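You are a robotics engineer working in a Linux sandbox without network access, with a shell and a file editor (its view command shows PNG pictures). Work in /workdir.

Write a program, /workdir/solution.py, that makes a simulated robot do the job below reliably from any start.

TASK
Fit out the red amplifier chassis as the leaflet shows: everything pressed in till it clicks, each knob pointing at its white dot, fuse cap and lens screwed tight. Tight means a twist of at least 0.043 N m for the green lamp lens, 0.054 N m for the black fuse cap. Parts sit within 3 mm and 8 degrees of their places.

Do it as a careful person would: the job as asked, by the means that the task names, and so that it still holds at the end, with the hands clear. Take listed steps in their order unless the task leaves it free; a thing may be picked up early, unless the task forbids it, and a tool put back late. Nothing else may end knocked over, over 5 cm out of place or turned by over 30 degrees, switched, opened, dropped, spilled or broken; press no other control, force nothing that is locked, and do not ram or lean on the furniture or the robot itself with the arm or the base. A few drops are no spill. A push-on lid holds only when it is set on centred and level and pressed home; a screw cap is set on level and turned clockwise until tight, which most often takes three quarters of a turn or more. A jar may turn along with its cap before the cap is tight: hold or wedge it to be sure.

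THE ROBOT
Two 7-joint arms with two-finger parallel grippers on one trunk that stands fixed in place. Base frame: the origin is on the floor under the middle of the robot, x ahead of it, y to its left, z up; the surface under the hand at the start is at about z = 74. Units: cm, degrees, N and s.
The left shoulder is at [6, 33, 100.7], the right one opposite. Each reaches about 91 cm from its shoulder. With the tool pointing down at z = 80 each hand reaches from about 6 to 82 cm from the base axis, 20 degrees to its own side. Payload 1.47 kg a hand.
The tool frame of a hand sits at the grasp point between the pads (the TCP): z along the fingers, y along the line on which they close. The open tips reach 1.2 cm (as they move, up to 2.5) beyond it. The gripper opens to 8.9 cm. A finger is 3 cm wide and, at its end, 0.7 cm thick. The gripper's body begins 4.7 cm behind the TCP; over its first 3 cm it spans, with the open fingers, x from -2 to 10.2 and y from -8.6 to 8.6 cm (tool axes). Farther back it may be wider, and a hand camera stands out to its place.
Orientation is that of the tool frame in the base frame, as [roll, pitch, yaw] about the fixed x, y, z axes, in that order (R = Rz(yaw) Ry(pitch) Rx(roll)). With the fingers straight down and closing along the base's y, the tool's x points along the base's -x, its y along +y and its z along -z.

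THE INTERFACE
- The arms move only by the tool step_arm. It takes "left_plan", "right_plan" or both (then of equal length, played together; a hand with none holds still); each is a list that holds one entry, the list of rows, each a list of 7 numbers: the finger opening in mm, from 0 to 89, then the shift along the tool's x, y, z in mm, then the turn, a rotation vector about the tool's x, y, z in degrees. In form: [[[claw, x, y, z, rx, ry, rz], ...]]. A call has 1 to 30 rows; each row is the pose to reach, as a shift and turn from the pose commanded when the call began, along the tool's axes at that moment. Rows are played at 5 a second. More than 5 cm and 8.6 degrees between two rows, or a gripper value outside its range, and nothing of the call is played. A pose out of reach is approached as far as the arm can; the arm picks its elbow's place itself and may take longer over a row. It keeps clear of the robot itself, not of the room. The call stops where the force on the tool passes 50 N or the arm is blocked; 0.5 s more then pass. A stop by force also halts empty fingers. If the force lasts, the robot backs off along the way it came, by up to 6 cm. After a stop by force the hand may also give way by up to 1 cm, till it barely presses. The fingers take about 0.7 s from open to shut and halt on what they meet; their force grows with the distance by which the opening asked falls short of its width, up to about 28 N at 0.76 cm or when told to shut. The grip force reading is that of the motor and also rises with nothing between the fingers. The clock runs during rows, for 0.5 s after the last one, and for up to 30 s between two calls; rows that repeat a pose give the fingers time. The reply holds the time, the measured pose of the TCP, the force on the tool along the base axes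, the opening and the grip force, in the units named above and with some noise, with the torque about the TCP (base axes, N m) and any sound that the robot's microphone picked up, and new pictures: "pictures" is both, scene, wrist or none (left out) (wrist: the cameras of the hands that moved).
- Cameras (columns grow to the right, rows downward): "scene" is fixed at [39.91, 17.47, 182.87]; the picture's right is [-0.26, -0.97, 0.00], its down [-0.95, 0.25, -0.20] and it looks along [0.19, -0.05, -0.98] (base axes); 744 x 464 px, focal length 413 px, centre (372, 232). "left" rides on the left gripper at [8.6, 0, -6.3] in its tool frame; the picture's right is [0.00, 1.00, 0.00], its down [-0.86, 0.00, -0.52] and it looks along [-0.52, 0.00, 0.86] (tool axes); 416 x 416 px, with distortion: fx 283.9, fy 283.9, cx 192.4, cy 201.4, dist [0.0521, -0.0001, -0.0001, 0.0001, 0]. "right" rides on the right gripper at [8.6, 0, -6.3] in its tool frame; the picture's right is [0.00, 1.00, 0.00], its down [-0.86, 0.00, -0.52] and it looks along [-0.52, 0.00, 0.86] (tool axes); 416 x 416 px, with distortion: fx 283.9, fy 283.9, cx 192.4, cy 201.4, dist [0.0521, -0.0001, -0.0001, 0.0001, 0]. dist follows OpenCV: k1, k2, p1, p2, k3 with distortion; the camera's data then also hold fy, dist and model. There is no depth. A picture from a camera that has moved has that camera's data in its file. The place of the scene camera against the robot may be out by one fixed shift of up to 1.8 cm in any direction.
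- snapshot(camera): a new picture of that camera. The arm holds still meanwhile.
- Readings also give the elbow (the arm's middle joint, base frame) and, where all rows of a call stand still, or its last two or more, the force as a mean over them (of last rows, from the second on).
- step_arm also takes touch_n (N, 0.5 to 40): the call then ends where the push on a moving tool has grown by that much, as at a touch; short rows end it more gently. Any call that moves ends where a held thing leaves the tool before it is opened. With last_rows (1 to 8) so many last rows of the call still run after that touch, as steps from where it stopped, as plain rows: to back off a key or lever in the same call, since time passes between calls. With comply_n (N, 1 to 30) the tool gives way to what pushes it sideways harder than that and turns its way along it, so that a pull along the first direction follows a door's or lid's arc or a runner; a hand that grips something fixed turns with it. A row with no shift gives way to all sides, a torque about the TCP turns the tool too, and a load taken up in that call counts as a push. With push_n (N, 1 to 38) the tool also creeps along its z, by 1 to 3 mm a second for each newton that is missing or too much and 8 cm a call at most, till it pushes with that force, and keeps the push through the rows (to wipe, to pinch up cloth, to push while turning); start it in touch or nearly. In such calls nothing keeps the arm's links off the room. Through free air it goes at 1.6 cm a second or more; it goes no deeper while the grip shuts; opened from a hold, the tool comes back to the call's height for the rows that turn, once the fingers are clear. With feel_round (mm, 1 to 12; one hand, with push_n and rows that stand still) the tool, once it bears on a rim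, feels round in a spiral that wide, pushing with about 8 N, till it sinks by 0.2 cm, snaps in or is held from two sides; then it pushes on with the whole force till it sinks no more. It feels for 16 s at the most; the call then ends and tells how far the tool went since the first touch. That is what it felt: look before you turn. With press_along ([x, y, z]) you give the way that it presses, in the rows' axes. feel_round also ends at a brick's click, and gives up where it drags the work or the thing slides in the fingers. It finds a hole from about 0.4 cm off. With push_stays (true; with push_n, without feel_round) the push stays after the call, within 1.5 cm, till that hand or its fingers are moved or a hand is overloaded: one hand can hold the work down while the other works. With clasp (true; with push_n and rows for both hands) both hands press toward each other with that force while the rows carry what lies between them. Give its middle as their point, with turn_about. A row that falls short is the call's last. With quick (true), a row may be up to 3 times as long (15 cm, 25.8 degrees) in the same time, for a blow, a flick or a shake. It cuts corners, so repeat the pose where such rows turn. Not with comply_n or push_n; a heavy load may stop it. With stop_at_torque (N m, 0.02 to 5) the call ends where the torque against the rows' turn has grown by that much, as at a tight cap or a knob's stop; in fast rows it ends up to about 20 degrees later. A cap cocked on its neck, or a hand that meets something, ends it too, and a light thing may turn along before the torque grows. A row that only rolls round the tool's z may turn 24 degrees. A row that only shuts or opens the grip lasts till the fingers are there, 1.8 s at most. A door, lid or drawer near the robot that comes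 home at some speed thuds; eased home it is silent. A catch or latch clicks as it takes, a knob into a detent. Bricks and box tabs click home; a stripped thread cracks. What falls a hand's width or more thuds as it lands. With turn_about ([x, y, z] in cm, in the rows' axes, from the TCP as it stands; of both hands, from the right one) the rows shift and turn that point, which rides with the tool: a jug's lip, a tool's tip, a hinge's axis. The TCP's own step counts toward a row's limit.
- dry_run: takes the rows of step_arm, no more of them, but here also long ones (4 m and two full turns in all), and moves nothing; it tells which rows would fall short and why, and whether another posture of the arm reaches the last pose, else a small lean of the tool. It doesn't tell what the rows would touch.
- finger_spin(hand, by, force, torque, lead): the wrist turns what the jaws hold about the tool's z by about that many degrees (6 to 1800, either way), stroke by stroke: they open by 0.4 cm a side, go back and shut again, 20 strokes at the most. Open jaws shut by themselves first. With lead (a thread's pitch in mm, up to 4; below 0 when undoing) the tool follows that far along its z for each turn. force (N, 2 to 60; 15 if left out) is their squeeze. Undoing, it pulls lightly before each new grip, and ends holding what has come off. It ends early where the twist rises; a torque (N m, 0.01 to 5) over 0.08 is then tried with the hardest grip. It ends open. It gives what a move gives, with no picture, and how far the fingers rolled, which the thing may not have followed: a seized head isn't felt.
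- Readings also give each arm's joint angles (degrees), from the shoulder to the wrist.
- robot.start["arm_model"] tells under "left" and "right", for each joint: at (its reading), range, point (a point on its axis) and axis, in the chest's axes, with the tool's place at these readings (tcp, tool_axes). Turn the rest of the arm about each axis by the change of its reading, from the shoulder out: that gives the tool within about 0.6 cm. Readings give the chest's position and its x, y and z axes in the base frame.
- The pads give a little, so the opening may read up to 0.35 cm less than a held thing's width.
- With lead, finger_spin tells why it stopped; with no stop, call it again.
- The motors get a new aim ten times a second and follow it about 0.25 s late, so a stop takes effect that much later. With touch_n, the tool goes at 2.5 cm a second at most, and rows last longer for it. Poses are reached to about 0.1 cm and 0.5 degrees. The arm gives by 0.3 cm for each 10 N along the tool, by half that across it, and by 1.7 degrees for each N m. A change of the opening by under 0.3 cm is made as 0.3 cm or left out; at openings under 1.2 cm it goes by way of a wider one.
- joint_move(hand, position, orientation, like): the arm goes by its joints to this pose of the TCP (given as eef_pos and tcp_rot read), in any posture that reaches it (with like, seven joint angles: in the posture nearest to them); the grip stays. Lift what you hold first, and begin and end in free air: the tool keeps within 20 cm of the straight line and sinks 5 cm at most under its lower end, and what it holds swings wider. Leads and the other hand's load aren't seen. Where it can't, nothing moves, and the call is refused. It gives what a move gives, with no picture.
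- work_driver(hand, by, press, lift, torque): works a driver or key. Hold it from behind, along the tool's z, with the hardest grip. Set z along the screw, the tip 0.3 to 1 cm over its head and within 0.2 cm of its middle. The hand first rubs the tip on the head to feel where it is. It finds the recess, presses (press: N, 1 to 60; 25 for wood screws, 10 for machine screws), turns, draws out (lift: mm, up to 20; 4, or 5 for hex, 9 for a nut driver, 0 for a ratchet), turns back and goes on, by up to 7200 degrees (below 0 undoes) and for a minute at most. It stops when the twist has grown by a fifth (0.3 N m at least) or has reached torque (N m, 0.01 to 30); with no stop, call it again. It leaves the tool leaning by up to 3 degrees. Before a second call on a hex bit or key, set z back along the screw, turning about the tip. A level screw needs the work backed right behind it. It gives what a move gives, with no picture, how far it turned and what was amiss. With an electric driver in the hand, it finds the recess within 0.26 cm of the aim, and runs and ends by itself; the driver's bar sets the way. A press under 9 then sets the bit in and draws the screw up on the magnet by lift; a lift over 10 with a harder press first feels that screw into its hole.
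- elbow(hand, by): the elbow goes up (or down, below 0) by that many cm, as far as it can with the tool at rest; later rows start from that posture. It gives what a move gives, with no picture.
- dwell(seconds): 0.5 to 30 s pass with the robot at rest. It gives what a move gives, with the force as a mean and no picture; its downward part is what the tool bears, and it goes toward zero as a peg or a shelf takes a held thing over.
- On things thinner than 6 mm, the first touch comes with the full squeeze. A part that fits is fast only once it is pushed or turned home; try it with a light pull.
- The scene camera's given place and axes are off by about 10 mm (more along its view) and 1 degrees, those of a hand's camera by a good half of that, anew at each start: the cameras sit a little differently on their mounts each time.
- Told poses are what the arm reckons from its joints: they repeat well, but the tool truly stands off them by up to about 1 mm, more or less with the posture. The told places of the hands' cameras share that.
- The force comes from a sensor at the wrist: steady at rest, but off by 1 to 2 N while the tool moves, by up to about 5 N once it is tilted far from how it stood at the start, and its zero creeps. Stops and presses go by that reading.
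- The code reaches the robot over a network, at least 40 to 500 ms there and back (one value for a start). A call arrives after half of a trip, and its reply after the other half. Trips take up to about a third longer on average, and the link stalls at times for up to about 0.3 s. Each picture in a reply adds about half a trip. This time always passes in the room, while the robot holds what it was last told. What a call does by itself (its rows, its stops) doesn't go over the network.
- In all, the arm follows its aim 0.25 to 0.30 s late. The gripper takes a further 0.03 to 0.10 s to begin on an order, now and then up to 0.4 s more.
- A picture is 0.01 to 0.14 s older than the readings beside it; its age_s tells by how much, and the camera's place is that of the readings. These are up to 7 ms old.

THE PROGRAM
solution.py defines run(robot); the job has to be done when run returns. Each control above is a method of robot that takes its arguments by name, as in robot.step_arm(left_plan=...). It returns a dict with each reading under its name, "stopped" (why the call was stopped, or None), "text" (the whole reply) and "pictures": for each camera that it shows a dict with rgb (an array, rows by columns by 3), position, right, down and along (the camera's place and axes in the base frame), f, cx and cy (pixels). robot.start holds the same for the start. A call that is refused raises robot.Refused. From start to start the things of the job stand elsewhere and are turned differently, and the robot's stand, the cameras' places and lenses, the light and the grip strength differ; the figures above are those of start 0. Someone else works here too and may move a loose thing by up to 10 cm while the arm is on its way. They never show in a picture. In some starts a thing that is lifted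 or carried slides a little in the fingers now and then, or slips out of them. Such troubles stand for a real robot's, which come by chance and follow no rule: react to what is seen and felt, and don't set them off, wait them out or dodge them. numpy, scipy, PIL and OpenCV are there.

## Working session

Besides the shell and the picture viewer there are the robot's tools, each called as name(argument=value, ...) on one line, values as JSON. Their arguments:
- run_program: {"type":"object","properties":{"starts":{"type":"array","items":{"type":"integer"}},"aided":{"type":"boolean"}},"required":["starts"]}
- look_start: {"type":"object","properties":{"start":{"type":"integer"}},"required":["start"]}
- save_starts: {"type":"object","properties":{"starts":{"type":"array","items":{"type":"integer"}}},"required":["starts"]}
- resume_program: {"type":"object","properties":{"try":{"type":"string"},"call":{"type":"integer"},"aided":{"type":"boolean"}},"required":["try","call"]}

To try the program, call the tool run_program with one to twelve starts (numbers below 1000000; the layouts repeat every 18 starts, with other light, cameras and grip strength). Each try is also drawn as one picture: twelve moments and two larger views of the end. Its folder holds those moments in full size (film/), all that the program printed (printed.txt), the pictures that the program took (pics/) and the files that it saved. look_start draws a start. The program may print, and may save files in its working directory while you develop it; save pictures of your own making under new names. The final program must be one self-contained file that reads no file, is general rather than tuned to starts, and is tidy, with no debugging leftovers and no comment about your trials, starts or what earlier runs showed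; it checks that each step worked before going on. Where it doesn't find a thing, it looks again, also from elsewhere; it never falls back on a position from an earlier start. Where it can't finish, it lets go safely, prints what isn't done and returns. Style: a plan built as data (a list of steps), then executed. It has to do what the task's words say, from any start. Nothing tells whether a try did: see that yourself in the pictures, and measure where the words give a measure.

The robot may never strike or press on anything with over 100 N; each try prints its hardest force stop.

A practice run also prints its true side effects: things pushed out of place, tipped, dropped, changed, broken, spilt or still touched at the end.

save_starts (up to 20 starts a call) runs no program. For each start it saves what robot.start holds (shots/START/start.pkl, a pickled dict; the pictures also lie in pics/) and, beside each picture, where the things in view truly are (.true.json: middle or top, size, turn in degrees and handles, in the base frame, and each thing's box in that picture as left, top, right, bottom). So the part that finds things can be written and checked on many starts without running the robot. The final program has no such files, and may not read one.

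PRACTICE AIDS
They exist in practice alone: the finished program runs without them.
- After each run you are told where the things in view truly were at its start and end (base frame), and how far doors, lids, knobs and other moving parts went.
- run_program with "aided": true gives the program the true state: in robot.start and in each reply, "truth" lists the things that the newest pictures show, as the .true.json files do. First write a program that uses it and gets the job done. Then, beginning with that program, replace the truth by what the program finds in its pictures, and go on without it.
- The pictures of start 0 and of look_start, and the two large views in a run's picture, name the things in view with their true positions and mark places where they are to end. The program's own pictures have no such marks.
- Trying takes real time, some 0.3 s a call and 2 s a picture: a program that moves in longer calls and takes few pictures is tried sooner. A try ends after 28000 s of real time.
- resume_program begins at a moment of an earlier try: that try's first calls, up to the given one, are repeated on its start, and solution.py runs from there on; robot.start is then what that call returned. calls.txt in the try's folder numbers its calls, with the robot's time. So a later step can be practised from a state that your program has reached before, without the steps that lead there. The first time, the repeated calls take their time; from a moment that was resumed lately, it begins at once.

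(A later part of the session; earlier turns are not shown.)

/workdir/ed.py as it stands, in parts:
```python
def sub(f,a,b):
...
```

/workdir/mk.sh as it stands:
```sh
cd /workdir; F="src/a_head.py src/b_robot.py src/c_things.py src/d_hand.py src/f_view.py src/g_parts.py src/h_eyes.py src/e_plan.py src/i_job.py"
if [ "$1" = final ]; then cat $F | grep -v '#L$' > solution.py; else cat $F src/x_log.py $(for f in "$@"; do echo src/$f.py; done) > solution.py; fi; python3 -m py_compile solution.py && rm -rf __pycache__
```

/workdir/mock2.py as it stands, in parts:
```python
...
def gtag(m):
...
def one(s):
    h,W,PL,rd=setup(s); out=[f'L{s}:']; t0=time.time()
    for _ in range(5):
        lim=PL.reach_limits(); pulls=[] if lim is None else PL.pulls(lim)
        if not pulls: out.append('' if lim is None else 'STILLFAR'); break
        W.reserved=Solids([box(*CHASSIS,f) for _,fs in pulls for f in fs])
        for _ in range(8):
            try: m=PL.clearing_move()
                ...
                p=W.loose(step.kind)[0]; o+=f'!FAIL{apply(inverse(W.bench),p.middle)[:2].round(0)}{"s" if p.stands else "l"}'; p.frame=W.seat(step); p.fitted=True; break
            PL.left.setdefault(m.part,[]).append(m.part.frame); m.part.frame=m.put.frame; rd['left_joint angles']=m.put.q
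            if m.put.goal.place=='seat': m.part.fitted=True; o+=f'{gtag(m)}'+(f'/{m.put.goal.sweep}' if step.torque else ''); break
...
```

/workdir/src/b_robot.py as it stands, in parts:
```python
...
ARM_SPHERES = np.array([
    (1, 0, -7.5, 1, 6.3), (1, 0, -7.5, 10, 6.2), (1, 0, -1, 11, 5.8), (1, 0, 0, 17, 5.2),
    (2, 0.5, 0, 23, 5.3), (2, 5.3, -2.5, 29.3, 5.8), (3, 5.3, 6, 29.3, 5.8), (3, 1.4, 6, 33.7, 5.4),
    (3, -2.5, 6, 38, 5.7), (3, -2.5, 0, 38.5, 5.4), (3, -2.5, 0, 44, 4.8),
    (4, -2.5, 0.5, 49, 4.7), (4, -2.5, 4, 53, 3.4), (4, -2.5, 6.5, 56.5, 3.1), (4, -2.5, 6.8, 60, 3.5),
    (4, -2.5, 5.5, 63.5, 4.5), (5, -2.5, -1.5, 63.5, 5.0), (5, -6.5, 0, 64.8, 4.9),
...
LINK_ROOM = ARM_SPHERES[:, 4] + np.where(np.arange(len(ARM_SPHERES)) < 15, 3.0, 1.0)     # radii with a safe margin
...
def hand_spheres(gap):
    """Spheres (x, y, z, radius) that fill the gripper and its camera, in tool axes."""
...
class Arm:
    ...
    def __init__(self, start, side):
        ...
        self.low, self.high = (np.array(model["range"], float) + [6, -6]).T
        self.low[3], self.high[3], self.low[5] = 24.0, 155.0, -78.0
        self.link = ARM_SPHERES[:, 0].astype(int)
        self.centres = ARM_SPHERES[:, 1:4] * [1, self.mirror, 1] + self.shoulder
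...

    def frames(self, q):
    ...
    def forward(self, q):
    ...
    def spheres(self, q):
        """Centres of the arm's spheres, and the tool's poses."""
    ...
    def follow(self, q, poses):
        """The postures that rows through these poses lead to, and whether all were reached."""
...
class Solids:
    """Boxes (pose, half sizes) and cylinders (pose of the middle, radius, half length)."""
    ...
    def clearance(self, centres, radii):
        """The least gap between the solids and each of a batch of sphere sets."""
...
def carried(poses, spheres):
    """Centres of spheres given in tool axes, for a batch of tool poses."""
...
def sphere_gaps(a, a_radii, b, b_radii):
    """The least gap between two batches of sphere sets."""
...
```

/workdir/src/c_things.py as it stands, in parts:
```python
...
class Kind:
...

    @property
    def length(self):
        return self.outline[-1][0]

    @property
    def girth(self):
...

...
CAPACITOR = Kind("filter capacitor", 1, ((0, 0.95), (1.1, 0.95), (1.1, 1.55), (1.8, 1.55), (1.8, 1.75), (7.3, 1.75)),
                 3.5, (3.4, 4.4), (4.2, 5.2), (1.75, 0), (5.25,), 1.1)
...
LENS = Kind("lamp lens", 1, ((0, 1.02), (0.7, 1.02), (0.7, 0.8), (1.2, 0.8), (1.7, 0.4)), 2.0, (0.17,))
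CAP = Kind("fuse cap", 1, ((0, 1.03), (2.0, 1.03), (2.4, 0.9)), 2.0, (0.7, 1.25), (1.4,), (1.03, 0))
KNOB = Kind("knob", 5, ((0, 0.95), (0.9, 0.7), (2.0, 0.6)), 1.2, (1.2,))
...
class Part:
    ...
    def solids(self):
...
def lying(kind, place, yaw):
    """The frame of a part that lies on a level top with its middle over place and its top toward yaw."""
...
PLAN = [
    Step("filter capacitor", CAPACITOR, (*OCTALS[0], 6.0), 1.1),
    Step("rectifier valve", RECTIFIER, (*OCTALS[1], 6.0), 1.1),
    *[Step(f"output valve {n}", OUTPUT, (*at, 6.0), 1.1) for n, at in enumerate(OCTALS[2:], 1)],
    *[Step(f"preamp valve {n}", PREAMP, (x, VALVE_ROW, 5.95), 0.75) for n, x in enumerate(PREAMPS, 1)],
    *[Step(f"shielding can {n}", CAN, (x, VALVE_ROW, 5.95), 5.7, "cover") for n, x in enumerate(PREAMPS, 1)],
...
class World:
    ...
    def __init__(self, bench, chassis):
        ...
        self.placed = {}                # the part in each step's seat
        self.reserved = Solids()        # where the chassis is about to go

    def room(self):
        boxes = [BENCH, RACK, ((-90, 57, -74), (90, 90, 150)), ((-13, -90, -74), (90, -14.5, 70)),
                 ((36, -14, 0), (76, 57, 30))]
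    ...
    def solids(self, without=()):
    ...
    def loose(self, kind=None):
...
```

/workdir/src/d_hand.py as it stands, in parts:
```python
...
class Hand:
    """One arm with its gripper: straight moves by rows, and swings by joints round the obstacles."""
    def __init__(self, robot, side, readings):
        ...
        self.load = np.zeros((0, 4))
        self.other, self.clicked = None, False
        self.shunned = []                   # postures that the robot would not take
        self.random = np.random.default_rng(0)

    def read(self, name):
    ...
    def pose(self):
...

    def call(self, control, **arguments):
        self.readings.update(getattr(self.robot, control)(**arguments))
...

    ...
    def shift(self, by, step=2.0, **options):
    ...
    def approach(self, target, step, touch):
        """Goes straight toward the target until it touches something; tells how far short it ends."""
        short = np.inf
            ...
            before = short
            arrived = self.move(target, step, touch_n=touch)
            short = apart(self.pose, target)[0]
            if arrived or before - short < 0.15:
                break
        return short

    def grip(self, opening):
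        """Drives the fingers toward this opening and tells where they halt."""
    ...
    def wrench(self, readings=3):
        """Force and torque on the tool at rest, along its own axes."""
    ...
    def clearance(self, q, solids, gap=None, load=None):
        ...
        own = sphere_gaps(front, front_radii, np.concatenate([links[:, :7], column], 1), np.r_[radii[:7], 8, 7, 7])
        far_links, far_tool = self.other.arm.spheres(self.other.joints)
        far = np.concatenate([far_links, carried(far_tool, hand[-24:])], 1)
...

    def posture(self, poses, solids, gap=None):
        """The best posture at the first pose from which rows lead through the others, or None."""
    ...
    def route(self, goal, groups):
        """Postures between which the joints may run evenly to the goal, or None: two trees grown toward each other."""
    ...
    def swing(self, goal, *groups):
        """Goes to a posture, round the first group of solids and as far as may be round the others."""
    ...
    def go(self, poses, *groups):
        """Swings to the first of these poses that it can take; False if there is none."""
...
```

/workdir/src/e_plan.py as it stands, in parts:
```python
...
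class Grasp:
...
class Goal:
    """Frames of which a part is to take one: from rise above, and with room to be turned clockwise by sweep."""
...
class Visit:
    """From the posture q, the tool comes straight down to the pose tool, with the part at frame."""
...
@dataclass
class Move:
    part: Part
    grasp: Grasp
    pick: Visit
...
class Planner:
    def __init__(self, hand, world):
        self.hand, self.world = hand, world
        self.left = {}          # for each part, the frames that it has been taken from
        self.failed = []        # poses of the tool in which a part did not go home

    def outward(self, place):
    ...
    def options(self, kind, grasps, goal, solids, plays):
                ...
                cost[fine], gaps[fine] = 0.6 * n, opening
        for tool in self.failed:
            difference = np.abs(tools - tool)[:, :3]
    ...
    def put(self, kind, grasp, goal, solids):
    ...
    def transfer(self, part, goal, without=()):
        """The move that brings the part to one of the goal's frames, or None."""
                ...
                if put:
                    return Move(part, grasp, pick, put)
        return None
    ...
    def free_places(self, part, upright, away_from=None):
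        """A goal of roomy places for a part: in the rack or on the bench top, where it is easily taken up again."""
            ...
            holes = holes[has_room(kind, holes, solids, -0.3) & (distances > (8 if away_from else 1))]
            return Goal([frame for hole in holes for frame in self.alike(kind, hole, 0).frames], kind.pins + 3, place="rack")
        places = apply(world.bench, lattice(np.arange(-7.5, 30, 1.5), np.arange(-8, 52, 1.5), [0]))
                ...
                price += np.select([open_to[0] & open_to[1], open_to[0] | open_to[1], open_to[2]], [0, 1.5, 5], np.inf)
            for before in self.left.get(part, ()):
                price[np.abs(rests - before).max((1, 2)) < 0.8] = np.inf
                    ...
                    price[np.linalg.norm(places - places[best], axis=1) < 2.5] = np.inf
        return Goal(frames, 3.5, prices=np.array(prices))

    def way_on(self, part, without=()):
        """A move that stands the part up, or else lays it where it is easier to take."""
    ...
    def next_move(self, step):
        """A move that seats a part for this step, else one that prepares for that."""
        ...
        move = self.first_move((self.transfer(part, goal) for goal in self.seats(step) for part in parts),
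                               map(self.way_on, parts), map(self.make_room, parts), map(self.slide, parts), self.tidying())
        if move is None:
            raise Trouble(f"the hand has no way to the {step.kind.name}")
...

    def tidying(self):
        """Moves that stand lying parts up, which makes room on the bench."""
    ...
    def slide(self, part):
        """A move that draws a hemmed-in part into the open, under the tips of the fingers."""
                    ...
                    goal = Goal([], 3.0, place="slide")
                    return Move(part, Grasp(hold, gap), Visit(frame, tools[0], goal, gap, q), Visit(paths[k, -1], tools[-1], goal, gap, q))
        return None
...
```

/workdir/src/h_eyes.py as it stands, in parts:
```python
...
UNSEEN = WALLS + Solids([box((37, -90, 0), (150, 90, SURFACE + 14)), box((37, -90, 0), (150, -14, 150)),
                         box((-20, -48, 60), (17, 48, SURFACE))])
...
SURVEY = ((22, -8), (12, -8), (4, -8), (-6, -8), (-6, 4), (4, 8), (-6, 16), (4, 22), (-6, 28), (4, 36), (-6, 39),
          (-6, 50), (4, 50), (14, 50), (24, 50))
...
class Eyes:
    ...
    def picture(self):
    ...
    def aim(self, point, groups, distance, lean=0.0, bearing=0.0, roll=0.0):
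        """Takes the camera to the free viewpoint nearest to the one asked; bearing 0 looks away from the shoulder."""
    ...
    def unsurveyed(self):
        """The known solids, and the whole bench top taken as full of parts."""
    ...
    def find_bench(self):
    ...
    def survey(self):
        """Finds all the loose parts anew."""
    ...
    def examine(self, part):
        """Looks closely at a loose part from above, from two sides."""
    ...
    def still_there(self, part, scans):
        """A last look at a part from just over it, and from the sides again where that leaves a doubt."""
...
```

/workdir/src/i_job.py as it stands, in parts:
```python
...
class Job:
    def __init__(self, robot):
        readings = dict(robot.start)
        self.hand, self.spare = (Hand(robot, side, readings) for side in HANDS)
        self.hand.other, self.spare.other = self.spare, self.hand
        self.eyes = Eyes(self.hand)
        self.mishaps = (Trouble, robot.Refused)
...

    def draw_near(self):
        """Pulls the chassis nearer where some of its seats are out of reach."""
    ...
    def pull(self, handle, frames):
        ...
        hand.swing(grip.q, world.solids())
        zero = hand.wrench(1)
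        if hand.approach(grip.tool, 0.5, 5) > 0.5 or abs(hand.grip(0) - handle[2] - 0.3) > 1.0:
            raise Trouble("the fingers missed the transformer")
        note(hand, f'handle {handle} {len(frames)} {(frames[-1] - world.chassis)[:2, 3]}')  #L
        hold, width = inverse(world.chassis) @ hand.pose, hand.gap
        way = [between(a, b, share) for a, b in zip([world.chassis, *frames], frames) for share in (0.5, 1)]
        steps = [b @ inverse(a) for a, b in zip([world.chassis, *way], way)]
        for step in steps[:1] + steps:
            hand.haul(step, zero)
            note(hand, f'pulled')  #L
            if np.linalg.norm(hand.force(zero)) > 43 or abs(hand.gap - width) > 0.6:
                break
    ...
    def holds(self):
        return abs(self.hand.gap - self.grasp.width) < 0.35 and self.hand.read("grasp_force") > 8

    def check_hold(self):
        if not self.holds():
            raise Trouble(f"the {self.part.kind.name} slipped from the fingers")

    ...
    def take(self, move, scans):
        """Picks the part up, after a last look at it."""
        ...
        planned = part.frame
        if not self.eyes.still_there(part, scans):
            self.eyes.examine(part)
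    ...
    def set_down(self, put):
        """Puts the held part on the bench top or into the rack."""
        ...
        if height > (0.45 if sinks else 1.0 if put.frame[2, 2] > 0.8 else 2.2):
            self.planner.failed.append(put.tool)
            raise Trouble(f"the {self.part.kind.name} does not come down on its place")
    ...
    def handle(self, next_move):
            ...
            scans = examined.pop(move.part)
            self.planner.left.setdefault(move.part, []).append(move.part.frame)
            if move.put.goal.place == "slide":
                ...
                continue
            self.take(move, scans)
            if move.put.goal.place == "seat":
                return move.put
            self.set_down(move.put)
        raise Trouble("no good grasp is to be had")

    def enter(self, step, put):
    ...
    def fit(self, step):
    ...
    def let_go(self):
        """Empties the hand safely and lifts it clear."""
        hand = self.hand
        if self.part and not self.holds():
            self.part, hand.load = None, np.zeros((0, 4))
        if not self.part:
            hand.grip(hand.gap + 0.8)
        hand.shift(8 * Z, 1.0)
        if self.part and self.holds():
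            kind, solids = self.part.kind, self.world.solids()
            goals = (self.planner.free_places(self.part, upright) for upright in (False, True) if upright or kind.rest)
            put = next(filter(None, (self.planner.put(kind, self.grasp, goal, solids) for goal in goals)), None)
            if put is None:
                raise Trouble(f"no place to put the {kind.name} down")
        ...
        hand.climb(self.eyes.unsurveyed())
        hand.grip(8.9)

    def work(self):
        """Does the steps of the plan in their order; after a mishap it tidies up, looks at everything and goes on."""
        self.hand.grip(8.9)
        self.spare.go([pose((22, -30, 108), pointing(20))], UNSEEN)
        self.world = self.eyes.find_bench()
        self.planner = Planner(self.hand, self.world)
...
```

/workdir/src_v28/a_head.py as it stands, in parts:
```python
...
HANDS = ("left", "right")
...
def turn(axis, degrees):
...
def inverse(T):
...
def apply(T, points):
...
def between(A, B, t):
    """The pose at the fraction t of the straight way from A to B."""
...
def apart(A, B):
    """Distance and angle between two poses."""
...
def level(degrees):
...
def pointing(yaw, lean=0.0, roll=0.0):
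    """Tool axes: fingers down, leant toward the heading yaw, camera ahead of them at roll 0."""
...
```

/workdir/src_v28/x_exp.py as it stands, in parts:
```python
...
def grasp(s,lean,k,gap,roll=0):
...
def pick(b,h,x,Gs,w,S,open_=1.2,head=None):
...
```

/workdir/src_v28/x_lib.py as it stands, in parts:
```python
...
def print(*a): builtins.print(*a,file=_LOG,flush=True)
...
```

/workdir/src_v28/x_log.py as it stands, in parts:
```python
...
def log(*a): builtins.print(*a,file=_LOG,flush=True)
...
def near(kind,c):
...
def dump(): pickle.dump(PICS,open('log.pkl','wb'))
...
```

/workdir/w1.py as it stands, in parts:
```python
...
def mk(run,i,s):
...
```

View /workdir/pics/m.png

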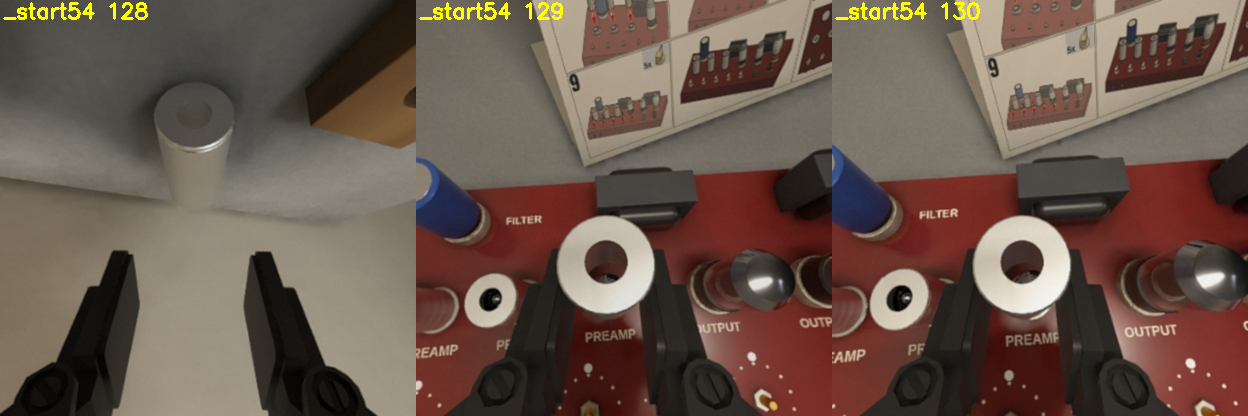

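```bash
cd /workdir && ls shots | tr '\n' ' '; cat > w6.py <<'P'
from w1 import *
h,W,e,rd=mk('030_start56',95,2)
def parts(q,solids,gap):
    links,tools=h.arm.spheres(q); hand=hand_spheres(gap); radii=ARM_SPHERES[:,4]
    a=solids.clearance(links,LINK_ROOM); b=solids.clearance(carried(tools,hand),hand[:,3])
    front=np.concatenate([links[:,-4:],carried(tools,hand[-24:])],1); fr=np.r_[radii[-4:],hand[-24:,3]]
    column=np.broadcast_to(h.arm.shoulder-np.outer((0,9,18),Z),(len(links),3,3))
    own=sphere_gaps(front,fr,np.concatenate([links[:,:7],column],1),np.r_[radii[:7],8,7,7])
    return a,b,own-1.5
for q in ([24.2,34.6,-25.7,153.3,-168.8,92.3,15.],[41.6,14.9,-46.8,158.4,-175.2,78.,9.8]):
    rd['left_joint angles']=q; rd['left_finger_gap']=3.72
    print(parts(np.array([q]),W.solids(),3.72),h.arm.forward(q)[0][:3,2:], h.arm.low,h.arm.high)
    print(h.arm.spheres([q])[0][0].round(0).tolist())
    t=time.time(); print(h.route(np.array([42,23,0,112,-13,19,44.]),[W.solids()]),time.time()-t)
print(W.bench[:3,3])
P
python3 w6.py
```

```text
0 1 10 102 11 12 13 14 15 16 17 2 3 4 5 6 7 8 9 (array([4.]), array([0.52]), array([11.31])) [[ 0.99 54.76]
 [ 0.16 40.8 ]
 [ 0.   81.08]] [-169. -110. -169.   24. -169.  -78. -169.] [169. 112. 169. 155. 169. 172. 169.]
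[[3.0, 26.0, 102.0], [8.0, 24.0, 109.0], [11.0, 30.0, 110.0], [15.0, 29.0, 115.0], [18.0, 28.0, 119.0], [26.0, 24.0, 121.0], [26.0, 32.0, 124.0], [29.0, 33.0, 119.0], [33.0, 34.0, 115.0], [33.0, 29.0, 113.0], [32.0, 30.0, 107.0], [32.0, 31.0, 102.0], [32.0, 29.0, 98.0], [32.0, 27.0, 94.0], [32.0, 28.0, 90.0], [32.0, 30.0, 87.0], [30.0, 36.0, 89.0], [32.0, 36.0, 85.0], [31.0, 37.0, 81.0], [35.0, 38.0, 81.0]]
None 11.625200033187866
(array([3.91]), array([2.25]), array([10.44])) [[ 0.99 54.78]
 [ 0.16 40.74]
 [ 0.   89.15]] [-169. -110. -169.   24. -169.  -78. -169.] [169. 112. 169. 155. 169. 172. 169.]
[[1.0, 27.0, 102.0], [3.0, 26.0, 110.0], [7.0, 30.0, 111.0], [9.0, 30.0, 117.0], [11.0, 29.0, 123.0], [17.0, 26.0, 128.0], [16.0, 34.0, 129.0], [21.0, 35.0, 126.0], [26.0, 36.0, 122.0], [26.0, 31.0, 121.0], [27.0, 32.0, 115.0], [28.0, 32.0, 111.0], [29.0, 30.0, 106.0], [30.0, 28.0, 102.0], [31.0, 28.0, 99.0], [31.0, 30.0, 96.0], [30.0, 37.0, 97.0], [32.0, 36.0, 93.0], [31.0, 37.0, 89.0], [35.0, 38.0, 89.0]]
[array([  48.99,    6.5 ,  -52.34,  145.07, -169.07,   76.86,   22.08]), array([ 47.38,  17.64, -11.87, 113.03, -21.06,  32.97,  46.27]), array([ 42.,  23.,   0., 112., -13.,  19.,  44.])] 0.14865851402282715
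[62.48 -7.93 74.11]
```

```bash
cd /workdir && cat > w7.py <<'P'
from w1 import *
h,W,e,rd=mk('030_start56',136,2)
o=h.other; print('right',o.joints,o.arm.low,o.arm.high)
T=pose((38,36,108),pointing(0)); rd['left_joint angles']=h.posture([T],W.solids()); print(h.joints)
cap=W.loose(CAPACITOR)[0]; print(cap.middle,cap.frame[:3,2])
PL,PR=Planner(h,W),Planner(o,W)
for B in (62.5,57.5,52.5):
  W.bench[0,3]=B; W.parts=[cap]; W.chassis=pose((B+24,20,74.1),turn(Z,90))
  for xy in ((82.1,-16.5),(76,-16.5),(80,-10),(86,-14),(74,-19)):
    out=''
    for yaw in (0,45,92,135):
        cap.frame=lying(CAPACITOR,(*xy,74.1),yaw)
        t=time.time(); l=PL.way_on(cap) or PL.slide(cap); m=PR.transfer(cap,PL.free_places(cap,False))
        out+=f" | {yaw}: L {bool(l)} R {m and (gtag(m),m.pick.q.round(0)[:4].tolist(),m.put.frame[:2,3].round(0).tolist())}"
    print(B,xy,out,flush=True)
P
OMP_NUM_THREADS=1 python3 w7.py
```

```text
right [ 31.86 -64.08  -9.09 141.85  -8.35 101.82   6.14] [-169. -110. -169.   24. -169.  -78. -169.] [169. 112. 169. 155. 169. 172. 169.]
[-31.37 -32.76  18.89 126.35  10.13  85.06 -16.2 ]
[ 82.07 -16.39  75.86] [1.   0.03 0.  ]
62.5 (82.1, -16.5)  | 0: L False R ('120t-25', [45.0, 74.0, -54.0, 56.0], [55.0, 1.0]) | 45: L False R ('Et-42', [43.0, 79.0, -58.0, 49.0], [58.0, -15.0]) | 92: L False R ('64wt-25', [41.0, 74.0, -51.0, 47.0], [58.0, -15.0]) | 135: L False R ('58', [39.0, 75.0, -50.0, 44.0], [58.0, -15.0])
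62.5 (76, -16.5)  | 0: L True R ('105t-16', [54.0, 81.0, -81.0, 61.0], [57.0, -1.0]) | 45: L True R ('90wt-25', [53.0, 70.0, -62.0, 67.0], [58.0, -15.0]) | 92: L True R ('72t-8', [44.0, 80.0, -75.0, 45.0], [58.0, -15.0]) | 135: L True R ('64', [56.0, 71.0, -65.0, 70.0], [58.0, -15.0])
62.5 (80, -10)  | 0: L True R ('120', [54.0, 74.0, -63.0, 68.0], [55.0, 1.0]) | 45: L True R ('105t-16', [50.0, 82.0, -80.0, 55.0], [57.0, -1.0]) | 92: L True R ('Et-33', [54.0, 74.0, -61.0, 68.0], [58.0, -15.0]) | 135: L True R ('58t-8', [45.0, 67.0, -41.0, 59.0], [58.0, -15.0])
62.5 (86, -14)  | 0: L False R ('135t-25', [46.0, 81.0, -59.0, 57.0], [55.0, 1.0]) | 45: L False R None | 92: L False R None | 135: L False R ('52t-16', [45.0, 81.0, -63.0, 51.0], [58.0, -15.0])
62.5 (74, -19)  | 0: L True R ('105wt-33', [44.0, 62.0, -39.0, 63.0], [57.0, -1.0]) | 45: L True R ('90wt-25', [52.0, 71.0, -62.0, 65.0], [58.0, -15.0]) | 92: L True R ('64t-8', [42.0, 65.0, -43.0, 58.0], [58.0, -15.0]) | 135: L True R ('45', [67.0, 68.0, -63.0, 90.0], [58.0, -15.0])
57.5 (82.1, -16.5)  | 0: L False R ('120t-25', [45.0, 74.0, -54.0, 56.0], [51.0, -3.0]) | 45: L False R ('Et-42', [45.0, 83.0, -66.0, 48.0], [54.0, -12.0]) | 92: L False R ('64wt-25', [45.0, 81.0, -69.0, 46.0], [53.0, -16.0]) | 135: L False R ('58', [41.0, 79.0, -61.0, 44.0], [53.0, -16.0])
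57.5 (76, -16.5)  | 0: L True R ('105t-16', [54.0, 81.0, -81.0, 61.0], [51.0, -6.0]) | 45: L True R ('90wt-25', [53.0, 70.0, -62.0, 67.0], [51.0, -15.0]) | 92: L True R ('72t-8', [44.0, 80.0, -75.0, 45.0], [53.0, -16.0]) | 135: L True R ('64', [56.0, 71.0, -65.0, 70.0], [53.0, -16.0])
57.5 (80, -10)  | 0: L True R ('120', [54.0, 74.0, -63.0, 68.0], [51.0, -3.0]) | 45: L False R ('105t-16', [50.0, 82.0, -80.0, 55.0], [51.0, -6.0]) | 92: L True R ('Et-33', [54.0, 74.0, -61.0, 68.0], [54.0, -12.0]) | 135: L True R ('64t-8', [46.0, 70.0, -49.0, 54.0], [53.0, -16.0])
57.5 (86, -14)  | 0: L False R ('135t-25', [46.0, 81.0, -59.0, 57.0], [50.0, -2.0]) | 45: L False R None | 92: L False R None | 135: L False R ('52t-16', [46.0, 85.0, -71.0, 50.0], [53.0, -16.0])
57.5 (74, -19)  | 0: L True R ('105wt-33', [51.0, 69.0, -55.0, 63.0], [51.0, -6.0]) | 45: L True R ('90wt-25', [52.0, 71.0, -62.0, 65.0], [53.0, -16.0]) | 92: L True R ('64t-8', [45.0, 67.0, -50.0, 58.0], [53.0, -16.0]) | 135: L True R ('45', [67.0, 68.0, -63.0, 90.0], [53.0, -16.0])
52.5 (82.1, -16.5)  | 0: L False R ('135t-25', [61.0, 92.0, -81.0, 73.0], [44.0, 20.0]) | 45: L False R ('Et-42', [47.0, 92.0, -85.0, 46.0], [47.0, -13.0]) | 92: L False R ('64wt-25', [46.0, 87.0, -82.0, 45.0], [47.0, -16.0]) | 135: L False R ('52', [48.0, 89.0, -84.0, 48.0], [47.0, -16.0])
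52.5 (76, -16.5)  | 0: L True R ('105t-16', [54.0, 81.0, -81.0, 61.0], [43.0, 26.0]) | 45: L True R ('90wt-25', [53.0, 70.0, -62.0, 67.0], [47.0, -13.0]) | 92: L True R ('72t-8', [44.0, 80.0, -75.0, 45.0], [47.0, -16.0]) | 135: L True R ('64', [56.0, 71.0, -65.0, 70.0], [47.0, -16.0])
52.5 (80, -10)  | 0: L True R ('120', [54.0, 74.0, -63.0, 68.0], [46.0, -4.0]) | 45: L False R ('105t-16', [50.0, 82.0, -80.0, 55.0], [43.0, 26.0]) | 92: L True R ('90wt-25', [51.0, 72.0, -59.0, 59.0], [47.0, -16.0]) | 135: L True R ('64t-8', [50.0, 78.0, -67.0, 53.0], [47.0, -16.0])
52.5 (86, -14)  | 0: L False R None | 45: L False R None | 92: L False R None | 135: L False R ('45t-16', [51.0, 87.0, -73.0, 55.0], [47.0, -16.0])
52.5 (74, -19)  | 0: L True R ('105wt-33', [52.0, 71.0, -59.0, 62.0], [41.0, -6.0]) | 45: L True R ('90wt-25', [52.0, 71.0, -62.0, 65.0], [47.0, -16.0]) | 92: L True R ('64t-8', [51.0, 80.0, -77.0, 56.0], [47.0, -16.0]) | 135: L True R ('45', [67.0, 68.0, -63.0, 90.0], [47.0, -16.0])
```

```bash
cd /workdir && grep -H -E "TROUBLE" runs/02[4-9]*/log.txt | sed 's/runs.//; s/.log.txt:TROUBLE//' | uniq -c | head -70; grep -l -E "left the tool|thud" runs/*/log.txt; grep -H -B3 -E "left the tool" runs/02[4-9]*/log.txt | grep -E "grip|left the" | cut -c1-220
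```

```text
      1 025_start10 the rectifier valve does not click home
      1 025_start10 no free way for the arm
      1 025_start4 the preamp valve is not where it was
      1 025_start4 the shielding can 3 does not click home
      1 025_start4 the arm was stopped on its way
      2 025_start4 the hand has no way to the shielding can
      1 025_start7 the rectifier valve does not click home
      1 025_start7 the shielding can 1 does not click home
      1 025_start7 the shielding can 3 does not click home
      1 025_start7 the knob 1 does not click home
      1 025_start7 the arm was stopped on its way
      1 025_start7 no good grasp is to be had
      1 025_start7 the knob slipped from the fingers
      1 026_start11 the arm was stopped on its way
      1 026_start11 the shielding can is not where it was
      1 026_start11 the fuse cap is not between the pads
      3 026_start12 the arm was stopped on its way
      1 026_start13 the arm was stopped on its way
      4 026_start14 the arm was stopped on its way
      1 026_start15 the preamp valve is not where it was
      1 026_start15 the arm was stopped on its way
      1 026_start17 the shielding can 1 does not click home
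      4 026_start2 no good grasp is to be had
      1 028_start36 the preamp valve 1 does not click home
      1 028_start37 the shielding can 1 does not click home
      1 028_start37 the fuse cap does not run on its thread
      1 028_start37 the arm was stopped on its way
      2 028_start37 no fuse cap is to be found
      4 028_start38 the fingers missed the transformer
      1 028_start40 the arm was stopped on its way
      1 028_start40 the knob slipped from the fingers
      4 028_start40 no knob is to be found
      4 028_start43 the shielding can 1 does not click home
      1 028_start48 the fuse cap is not where it was
      1 028_start52 the shielding can 3 does not click home
      2 028_start52 the shielding can does not come down on its place
runs/025_start7/log.txt
runs/026_start13/log.txt
runs/026_start15/log.txt
runs/027_start14/log.txt
runs/028_start37/log.txt
runs/028_start40/log.txt
runs/026_start13/log.txt-  grip short 0.06 t 1184.5 [52.52, 1.88, 78.54] F [0.3, 0.5, 0.2] T [-0.08, 0.06, 0.02] gap 0.65 27.3 
runs/026_start13/log.txt:  then t 1189.7 [66.96, 6.29, 88.79] F [0.9, 0.4, -0.2] T [-0.08, 0.14, 0.03] gap 0.0 20.5 the held thing left the tool; the commanded pose i
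runs/026_start15/log.txt-  grip short 0.04 t 2336.3 [50.03, -0.21, 77.81] F [0.2, 0.5, 0.3] T [-0.05, 0.03, 0.02] gap 1.2 25.0 
runs/026_start15/log.txt:  then t 2340.8 [55.26, 4.14, 84.6] F [-1.7, -7.3, 0.1] T [0.86, -0.2, 0.05] gap 0.2 0.1 the held thing left the tool; the commanded pose i
runs/027_start14/log.txt:ok  [-40. -42.  65. 137. 107. -75. -44.] [3.] 10.4 stopped (left hand): the held thing left the tool; the commanded pose is now the measured one
runs/028_start37/log.txt:  then t 6316.4 [77.96, 40.38, 88.51] F [-4.2, -6.4, -10.3] T [0.94, -0.77, 0.13] gap 0.91 0.3 the held thing left the tool; the commanded pose i
runs/028_start40/log.txt-  grip short 0.04 t 1742.8 [52.74, -11.54, 77.56] F [-0.7, -1.0, 0.6] T [0.18, -0.14, 0.08] gap 2.08 27.9 
runs/028_start40/log.txt:  then t 1747.5 [60.11, -10.18, 85.36] F [1.8, 0.3, 1.2] T [0.08, 0.2, 0.02] gap 0.95 0.0 the held thing left the tool; the commanded pose i
runs/028_start40/log.txt-  grip short 0.08 t 2830.9 [54.99, 16.75, 77.81] F [-0.1, -0.4, 1.0] T [0.09, -0.04, 0.02] gap 1.2 24.7 
runs/028_start40/log.txt:  then t 2833.7 [54.9, 16.76, 82.76] F [-0.7, -0.3, -0.2] T [0.09, -0.1, 0.01] gap 0.2 0.1 the held thing left the tool; the commanded pose i
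```

```bash
cd /workdir && cat ed.py && cp -r src src_v30 && python3 - <<'P'
from ed import sub
sub('b_robot' if 'self.low[3], self.high[3]' in open('src/b_robot.py').read() else 'a_head',
"        self.low[3], self.high[3], self.low[5] = 24.0, 155.0, -78.0\n",
"        self.low[[0, 2, 3, 5]], self.high[[0, 2, 3]] = (-125, -120, 24, -78), (125, 120, 155)\n")
# hand
sub('d_hand',"        self.other, self.clicked = None, False\n","        self.other, self.clicked = None, False\n        self.rest = self.joints             # where it waits while the other hand works\n")
sub('d_hand',"self.other.arm.spheres(self.other.joints)","self.other.arm.spheres(self.other.rest)")
sub('d_hand',"""            arrived = self.move(target, step, touch_n=touch)
            short = apart(self.pose, target)[0]
            if arrived or before - short < 0.15:
                break
        return short
""","""            self.move(target, step, touch_n=touch)
            short = apart(self.pose, target)[0]
            if short < 0.12 or before - short < 0.15:
                break
        return (self.pose - target)[2, 3]
""")
sub('d_hand','''"""Goes straight toward the target until it touches something; tells how far short it ends."""''','''"""Goes straight down to the target until it touches something; tells how high over that it ends."""''')
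sub('d_hand','''    def call(self, control''','''    @property
    def laden(self):
        return self.gap > self.opening + 0.25 and self.read("grasp_force") > 8

    def call(self, control''')
# planner
sub('e_plan',"class Move:\n    part: Part","class Move:\n    hand: Hand\n    part: Part")
sub('e_plan',"return Move(part, grasp, pick, put)","return Move(self.hand, part, grasp, pick, put)")
sub('e_plan',"""                    return Move(part, Grasp(hold, gap), Visit(frame, tools[0], goal, gap, q), Visit(paths[k, -1], tools[-1], goal, gap, q))""",
"""                    ends = (Visit(paths[k, n], tools[n], goal, gap, q) for n in (0, -1))
                    return Move(self.hand, part, Grasp(hold, gap), *ends)""")
sub('e_plan',"""        self.left = {}          # for each part, the frames that it has been taken from
        self.failed = []        # poses of the tool in which a part did not go home
""","")
sub('c_things',"        self.reserved = Solids()        # where the chassis is about to go\n","""        self.reserved = Solids()        # where the chassis is about to go
        self.left = {}                  # for each part, the frames that it has been taken from
        self.failed = []                # poses of the tool in which a part did not go home
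""")
sub('e_plan',"for tool in self.failed:","for tool in self.world.failed:")
sub('e_plan',"self.left.get(part, ())","world.left.get(part, ())")
sub('e_plan',"map(self.way_on, parts), map(self.make_room, parts), map(self.slide, parts), self.tidying())",
"map(self.way_on, parts), map(self.make_room, parts), map(self.slide, parts),\n                               map(self.fetch, parts), self.tidying())")
sub('e_plan',"    def tidying(self):",'''    def fetch(self, part):
        """A move by which the other hand brings a part to where this one can take it."""
        return Planner(self.hand.other, self.world).transfer(part, self.free_places(part, part.stands))

    def tidying(self):''')
sub('e_plan',"kind.pins + 3, place=\"rack\")","6.0, place=\"rack\")")
sub('e_plan',"return Goal(frames, 3.5, prices=np.array(prices))","return Goal(frames, 6.0 if upright else 5.0, prices=np.array(prices))")
# job
sub('i_job',"""        self.hand, self.spare = (Hand(robot, side, readings) for side in HANDS)
        self.hand.other, self.spare.other = self.spare, self.hand
""","""        self.hand, spare = (Hand(robot, side, readings) for side in HANDS)
        self.hand.other, spare.other = spare, self.hand
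""")
sub('i_job',"""        self.spare.go([pose((22, -30, 108), pointing(20))], UNSEEN)
""","""        spare = self.hand.other
        spare.go([pose((22, -30, 108), pointing(20))], UNSEEN)
        spare.rest = spare.joints
""")
sub('i_job','''    def draw_near(self):''','''    def use(self, hand):
        """Goes on with this hand, and sends the other one to its rest."""
        if hand is not self.hand:
            self.hand.swing(self.hand.rest, *self.eyes.unsurveyed())
            self.hand = hand

    def draw_near(self):''')
sub('i_job','''        return abs(self.hand.gap - self.grasp.width) < 0.35 and self.hand.read("grasp_force") > 8''','''        return self.hand.laden and abs(self.hand.gap - self.grasp.width) < 0.35''')
sub('i_job',"        if not self.eyes.still_there(part, scans):","        if hand is self.eyes.hand and not self.eyes.still_there(part, scans):")
sub('i_job',"self.planner.failed.append(put.tool)","self.world.failed.append(put.tool)")
sub('i_job',"planner.failed.append(put.tool)","world.failed.append(put.tool)")
sub('i_job',"self.planner.left.setdefault","self.world.left.setdefault")
sub('i_job',"""            self.take(move, scans)
""","""            self.use(move.hand)
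            self.take(move, scans)
""")
sub('i_job',"""            self.set_down(move.put)
""","""            self.set_down(move.put)
            self.use(self.eyes.hand)
""")
sub('i_job',"""        if self.part and not self.holds():
            self.part, hand.load = None, np.zeros((0, 4))
        if not self.part:
            hand.grip(hand.gap + 0.8)
        hand.shift(8 * Z, 1.0)
        if self.part and self.holds():
            kind, solids = self.part.kind, self.world.solids()
            goals = (self.planner.free_places(self.part, upright) for upright in (False, True) if upright or kind.rest)
            put = next(filter(None, (self.planner.put(kind, self.grasp, goal, solids) for goal in goals)), None)
""","""        hand.wrench(1)
        if not (self.part and hand.laden):
            self.part, hand.load = None, np.zeros((0, 4))
            hand.grip(hand.gap + 0.8)
        hand.shift(8 * Z, 1.0)
        if self.part and hand.laden:
            kind, solids, planner = self.part.kind, self.world.solids(), Planner(hand, self.world)
            self.grasp = Grasp(self.grasp.tool, hand.gap)
            goals = (planner.free_places(self.part, upright) for upright in (False, True) if upright or kind.rest)
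            put = next(filter(None, (planner.put(kind, self.grasp, goal, solids) for goal in goals)), None)
""")
sub('i_job',"""        hand.grip(8.9)

    def work""","""        hand.grip(8.9)
        self.use(self.eyes.hand)

    def work""")
sub('i_job',"""    def check_hold(self):
        if not self.holds():
""","""    def check_hold(self):
        if not self.holds():
""")
P
sed -i 's/PL.left.setdefault/W.left.setdefault/; s/rd\[.right_joint angles.\]=q\[ok\]\[np.argmin(np.abs(q\[ok\]-o.joints).sum(1))\]/&; o.rest=o.joints/' mock2.py w1.py
cat > src/e12.py <<'P'

def run(robot):
    job = Job(robot)
    try:
        if robot.start['clock'] > 1:
            return job.work()
        hand, eyes = job.hand, job.eyes
        hand.grip(8.9); spare = hand.other; spare.go([pose((22, -30, 108), pointing(20))], UNSEEN); spare.rest = spare.joints
        W = job.world = eyes.find_bench(); PL = job.planner = Planner(hand, W); eyes.survey()
        rng = np.random.default_rng(int(abs(robot.start['left_eef_pos'][0]) * 1000))
        spots = []
        for part in W.loose(LENS) + W.loose(CAP) + W.loose(KNOB):
            try:
                scans = eyes.examine(part)
                goal = PL.free_places(part, True)
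                keepers = [k for k, f in enumerate(goal.frames) if apply(inverse(W.bench), f[:3, 3])[0] > -4.6]
                goal.frames, goal.prices = [goal.frames[k] for k in keepers], goal.prices[keepers]
                move = PL.transfer(part, goal)
                if not move: continue
                job.take(move, scans); put = move.put
                hand.swing(put.q, W.solids())
                a = rng.uniform(0, 360); tilt = rng.uniform(35, 50); h = rng.uniform(2.5, 5)
                best = None
                for a in a + np.arange(0, 360, 30):
                    frame = pose(put.frame[:3, 3] + h * Z, turn(level(a), tilt) @ put.frame[:3, :3]); T = frame @ job.grasp.tool
                    way, fine = hand.arm.follow(hand.joints, [between(hand.pose, T, t) for t in np.linspace(0, 1, 8)])
                    if fine[0] and hand.clearance(way[0], W.solids(), 4.0).min() > 0.8: best = T; break
                if best is not None: hand.move(best, 1.0)
                hand.grip(put.gap + 1); hand.shift(6 * Z, 1.5)
                part.frame = put.frame; W.parts.append(part); job.part, hand.load = None, np.zeros((0, 4))
                eyes.aim(part.middle, eyes.unsurveyed(), 27); eyes.picture()
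                x = near(part.kind, part.middle); log('DROP', part.kind.name, round(h, 1), round(tilt), best is not None, part.middle, x, len(PICS) - 1)
                if x:
                    part.frame = pose((*x['centre'][:2], W.bench[2, 3]))
                    for roll in (-30, 30):
                        eyes.aim(np.array(x['centre']), eyes.unsurveyed(), 22, 10, 2 * roll, roll); eyes.picture()
            except job.mishaps as m:
                log('TROUBLE', m); job.let_go()
        log('SURVEY', len(PICS))
        for x, y in SURVEY:
            if eyes.aim(apply(W.bench, (x, y, 0)), eyes.unsurveyed(), 27, 0): eyes.picture()
    finally:
        dump()
P
sh mk.sh e12; cat > w7.py <<'P'
from w1 import *
h,W,e,rd=mk('030_start56',136,2)
PL=Planner(h,W); t=time.time(); m=PL.next_move(PLAN[0]); print(m.hand.side,gtag(m),m.pick.q.round(0),m.put.q.round(0),m.put.frame[:3,3],time.time()-t)
o=h.other; print(o.route(m.pick.q,[W.solids()]))
P
OMP_NUM_THREADS=1 python3 w7.py; awk '$2>835 && $2<852' runs/030_start56/calls.txt
```

```text
def sub(f,a,b):
    f='/workdir/src/'+f+'.py'; s=open(f).read(); assert s.count(a)==1,(f,s.count(a),a); open(f,'w').write(s.replace(a,b))
right 120t-25 [ 47.  75. -57.  58.  29.  43.   6.] [ 56.  65. -63.  67.  46. 106. 161.] [ 58.46 -10.32  75.86] 3.3402421474456787
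[array([ 51.36,  -0.26,  -4.71,  89.92,  20.34,  54.63, -10.53]), array([ 49.07,  68.38, -50.85,  63.66,  31.36,  40.73,   3.5 ]), array([ 46.74,  74.78, -57.25,  58.15,  28.86,  42.58,   6.36])]
434 837.9 s joint_move
435 839.6 s joint_move
436 841.3 s dwell
437 841.7 s snapshot
438 845.6 s joint_move
439 847.4 s dwell
440 847.9 s snapshot
441 850.0 s dwell
442 850.5 s snapshot
```

```bash
cd /workdir && python3 - <<'P'
from ed import sub
sub('e12',"            return job.work()\n","""            fit = job.fit
            def once(step):
                if job.done: raise KeyError
                fit(step)
            job.fit = once
            with suppress(KeyError): job.work()
            return
""")
P
sh mk.sh e12
```

```text
(no output)
```

run_program(starts=[72,75,86,77], aided=true)

```text
start 72: the program ran to its end; ended at 604 s after 392 calls; force stops 0; side effects: none; picture: runs/031_start72/film.png
truly, at the start (base frame, cm): red amplifier chassis middle [75.2, 15.7, 79.5], turned -95.0 degrees; white cartridge fuse middle [52.5, -8.0, 75.6], turned -90.0 degrees; small preamp valve middle [63.6, 14.7, 75.0], turned -90.0 degrees; silver shielding can middle [50.0, 42.4, 75.3], turned 128.0 degrees; small preamp valve middle [44.4, 27.0, 75.0], turned -178.0 degrees; silver shielding can middle [42.4, 21.0, 75.3], turned -83.0 degrees; small preamp valve middle [45.4, 44.9, 75.0], turned -167.0 degrees; silver shielding can middle [57.3, 39.9, 75.3], turned 111.0 degrees; black-based output valve middle [52.5, 17.0, 78.8], turned -90.0 degrees; black-based output valve middle [46.9, -8.9, 75.5], turned 138.0 degrees; tan-based rectifier valve middle [60.1, -15.2, 75.8], turned -113.0 degrees; blue filter capacitor middle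 [52.5, -2.8, 78.1], turned -90.0 degrees; cream pointer knob middle [46.8, 22.4, 75.0], turned -161.0 degrees; cream pointer knob middle [45.8, 14.8, 75.0], turned -97.0 degrees; cream pointer knob middle [45.0, 10.2, 75.0], turned -77.0 degrees; cream pointer knob middle [45.1, 5.4, 75.0], turned -72.0 degrees
truly, at the end (base frame, cm): red amplifier chassis middle [75.2, 15.7, 79.5], turned -95.0 degrees; small preamp valve middle [63.6, 14.7, 75.0], turned -90.0 degrees; small preamp valve middle [44.4, 27.0, 75.0], turned -178.0 degrees; silver shielding can middle [42.4, 21.0, 75.3], turned -83.0 degrees; silver shielding can middle [57.3, 39.9, 75.3], turned 111.0 degrees; black-based output valve middle [52.5, 17.0, 78.8], turned -90.0 degrees; black-based output valve middle [46.9, -8.9, 75.5], turned 138.0 degrees; tan-based rectifier valve middle [60.1, -15.2, 75.8], turned -113.0 degrees; blue filter capacitor middle [52.5, -2.8, 78.1], turned -90.0 degrees; cream pointer knob middle [62.5, 46.2, 74.8], turned 135.0 degrees; cream pointer knob middle [75.0, 46.4, 74.9], turned -170.0 degrees; cream pointer knob middle [64.0, 35.8, 75.4], turned 69.0 degrees; cream pointer knob middle [63.6, 41.6, 75.4], turned -125.0 degrees; cream pointer knob middle [46.9, -1.3, 75.0], turned -27.0 degrees; green lamp lens middle [62.4, 25.1, 74.9], turned -7.0 degrees; black fuse cap middle [62.5, 30.0, 75.0], turned -116.0 degrees

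start 75: the program ran to its end; ended at 613 s after 341 calls; force stops 0; side effects: none; picture: runs/031_start75/film.png
truly, at the start (base frame, cm): red amplifier chassis middle [78.7, 21.9, 79.5], turned -110.0 degrees; white cartridge fuse middle [57.5, -3.0, 75.6], turned -90.0 degrees; small preamp valve middle [54.3, 41.5, 75.0], turned -5.0 degrees; silver shielding can middle [47.8, 42.1, 75.3], turned 164.0 degrees; small preamp valve middle [48.8, 48.2, 75.0], turned -45.0 degrees; silver shielding can middle [53.4, 32.3, 75.3], turned -93.0 degrees; small preamp valve middle [46.3, 29.9, 75.0], turned -70.0 degrees; silver shielding can middle [46.5, 35.0, 75.3], turned 20.0 degrees; black-based output valve middle [57.5, 22.0, 78.8], turned -90.0 degrees; black-based output valve middle [57.2, -8.5, 75.5], turned -122.0 degrees; tan-based rectifier valve middle [57.5, 8.8, 79.7], turned -90.0 degrees; blue filter capacitor middle [57.5, 2.2, 78.1], turned -90.0 degrees; cream pointer knob middle [52.6, 24.9, 75.0], turned 94.0 degrees; cream pointer knob middle [51.8, 20.7, 75.0], turned -102.0 degrees; cream pointer knob middle [51.6, 15.2, 75.0], turned -89.0 degrees; cream pointer knob middle [51.0, 10.5, 75.0], turned 123.0 degrees
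truly, at the end (base frame, cm): red amplifier chassis middle [78.7, 21.9, 79.5], turned -110.0 degrees; small preamp valve middle [54.3, 41.5, 75.0], turned -5.0 degrees; silver shielding can middle [47.8, 42.1, 75.3], turned 164.0 degrees; silver shielding can middle [53.4, 32.3, 75.3], turned -93.0 degrees; small preamp valve middle [46.3, 29.9, 75.0], turned -70.0 degrees; black-based output valve middle [57.5, 22.0, 78.8], turned -90.0 degrees; black-based output valve middle [57.2, -8.5, 75.5], turned -122.0 degrees; tan-based rectifier valve middle [57.5, 8.8, 79.7], turned -90.0 degrees; blue filter capacitor middle [57.5, 2.2, 78.1], turned -90.0 degrees; cream pointer knob middle [52.6, 24.9, 75.0], turned 94.0 degrees; cream pointer knob middle [66.6, 38.4, 75.0], turned -108.0 degrees; cream pointer knob middle [64.2, 44.8, 74.8], turned 102.0 degrees; cream pointer knob middle [47.7, 8.0, 75.0], turned 117.0 degrees; black fuse cap middle [61.6, 33.9, 75.2], turned 176.0 degrees; amplifier leaflet middle [108.4, 29.6, 87.3], turned -94.0 degrees

start 86: the program ran to its end; ended at 639 s after 391 calls; force stops 0; side effects: none; picture: runs/031_start86/film.png
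truly, at the start (base frame, cm): red amplifier chassis middle [71.9, 16.7, 79.5], turned -89.0 degrees; white cartridge fuse middle [52.5, -8.0, 75.6], turned -90.0 degrees; small preamp valve middle [41.7, 26.2, 75.0], turned 58.0 degrees; silver shielding can middle [55.8, 40.6, 75.3], turned -81.0 degrees; small preamp valve middle [40.8, 33.2, 75.0], turned -149.0 degrees; silver shielding can middle [48.7, 36.0, 75.3], turned -111.0 degrees; small preamp valve middle [41.4, 44.6, 75.0], turned 116.0 degrees; silver shielding can middle [42.1, 38.9, 75.3], turned 146.0 degrees; black-based output valve middle [52.5, 17.0, 78.8], turned -90.0 degrees; black-based output valve middle [52.5, 10.4, 78.8], turned -90.0 degrees; tan-based rectifier valve middle [52.5, 3.8, 79.7], turned -90.0 degrees; blue filter capacitor middle [65.6, -14.6, 75.7], turned -155.0 degrees; cream pointer knob middle [43.8, 20.7, 75.0], turned -59.0 degrees; cream pointer knob middle [43.8, 15.0, 75.0], turned -98.0 degrees; cream pointer knob middle [44.7, 10.9, 75.0], turned -83.0 degrees; cream pointer knob middle [45.4, 4.9, 75.0], turned 175.0 degrees
truly, at the end (base frame, cm): red amplifier chassis middle [71.9, 16.7, 79.5], turned -89.0 degrees; small preamp valve middle [41.7, 26.2, 75.0], turned 58.0 degrees; silver shielding can middle [55.8, 40.6, 75.3], turned -81.0 degrees; small preamp valve middle [40.8, 33.2, 75.0], turned -149.0 degrees; silver shielding can middle [48.7, 36.0, 75.3], turned -111.0 degrees; small preamp valve middle [41.4, 44.6, 75.0], turned 116.0 degrees; silver shielding can middle [42.1, 38.9, 75.3], turned 146.0 degrees; black-based output valve middle [52.5, 17.0, 78.8], turned -90.0 degrees; black-based output valve middle [52.5, 10.4, 78.8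], turned -90.0 degrees; tan-based rectifier valve middle [52.5, 3.8, 79.7], turned -90.0 degrees; blue filter capacitor middle [65.6, -14.6, 75.7], turned -155.0 degrees; cream pointer knob middle [43.8, 20.7, 75.0], turned -59.0 degrees; cream pointer knob middle [50.5, -12.6, 74.8], turned -140.0 degrees; cream pointer knob middle [61.8, 42.5, 75.0], turned -82.0 degrees; cream pointer knob middle [45.5, -18.1, 74.9], turned -125.0 degrees; cream pointer knob middle [61.6, 40.0, 74.8], turned -170.0 degrees

start 77: the program ran to its end; ended at 718 s after 409 calls; force stops 0; side effects: none; picture: runs/031_start77/film.png
truly, at the start (base frame, cm): red amplifier chassis middle [72.6, 16.2, 79.5], turned -92.0 degrees; white cartridge fuse middle [52.5, -8.0, 75.6], turned -90.0 degrees; small preamp valve middle [45.1, 36.9, 75.0], turned -161.0 degrees; silver shielding can middle [62.3, 43.8, 75.3], turned -141.0 degrees; small preamp valve middle [43.2, 24.1, 75.0], turned 129.0 degrees; silver shielding can middle [45.8, 32.1, 77.1], turned -90.0 degrees; small preamp valve middle [47.4, 27.9, 75.0], turned 155.0 degrees; silver shielding can middle [43.9, 45.4, 75.3], turned 105.0 degrees; black-based output valve middle [52.5, 17.0, 78.8], turned -90.0 degrees; black-based output valve middle [52.5, 39.2, 75.5], turned 77.0 degrees; tan-based rectifier valve middle [61.6, -13.0, 75.8], turned 0.0 degrees; blue filter capacitor middle [52.5, -2.8, 78.1], turned -90.0 degrees; cream pointer knob middle [48.8, 22.9, 75.0], turned -20.0 degrees; cream pointer knob middle [44.3, 16.4, 75.0], turned -131.0 degrees; cream pointer knob middle [44.6, 11.5, 75.0], turned -67.0 degrees; cream pointer knob middle [45.3, 6.2, 75.0], turned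 -74.0 degrees
truly, at the end (base frame, cm): red amplifier chassis middle [72.6, 16.2, 79.5], turned -92.0 degrees; small preamp valve middle [45.1, 36.9, 75.0], turned -161.0 degrees; silver shielding can middle [62.3, 43.8, 75.3], turned -141.0 degrees; small preamp valve middle [43.2, 24.1, 75.0], turned 129.0 degrees; silver shielding can middle [45.8, 32.1, 77.1], turned -90.0 degrees; small preamp valve middle [47.4, 27.9, 75.0], turned 155.0 degrees; black-based output valve middle [52.5, 17.0, 78.8], turned -90.0 degrees; black-based output valve middle [52.5, 39.2, 75.5], turned 77.0 degrees; tan-based rectifier valve middle [61.6, -13.0, 75.8], turned 0.0 degrees; blue filter capacitor middle [52.5, -2.8, 78.1], turned -90.0 degrees; cream pointer knob middle [58.8, 32.0, 75.0], turned -162.0 degrees; cream pointer knob middle [60.3, 24.7, 75.0], turned 47.0 degrees; cream pointer knob middle [59.8, 37.8, 75.4], turned 5.0 degrees; cream pointer knob middle [71.4, 42.6, 75.0], turned -85.0 degrees; cream pointer knob middle [60.4, 27.7, 74.8], turned 128.0 degrees; green lamp lens middle [55.4, -13.1, 74.8], turned -157.0 degrees
```

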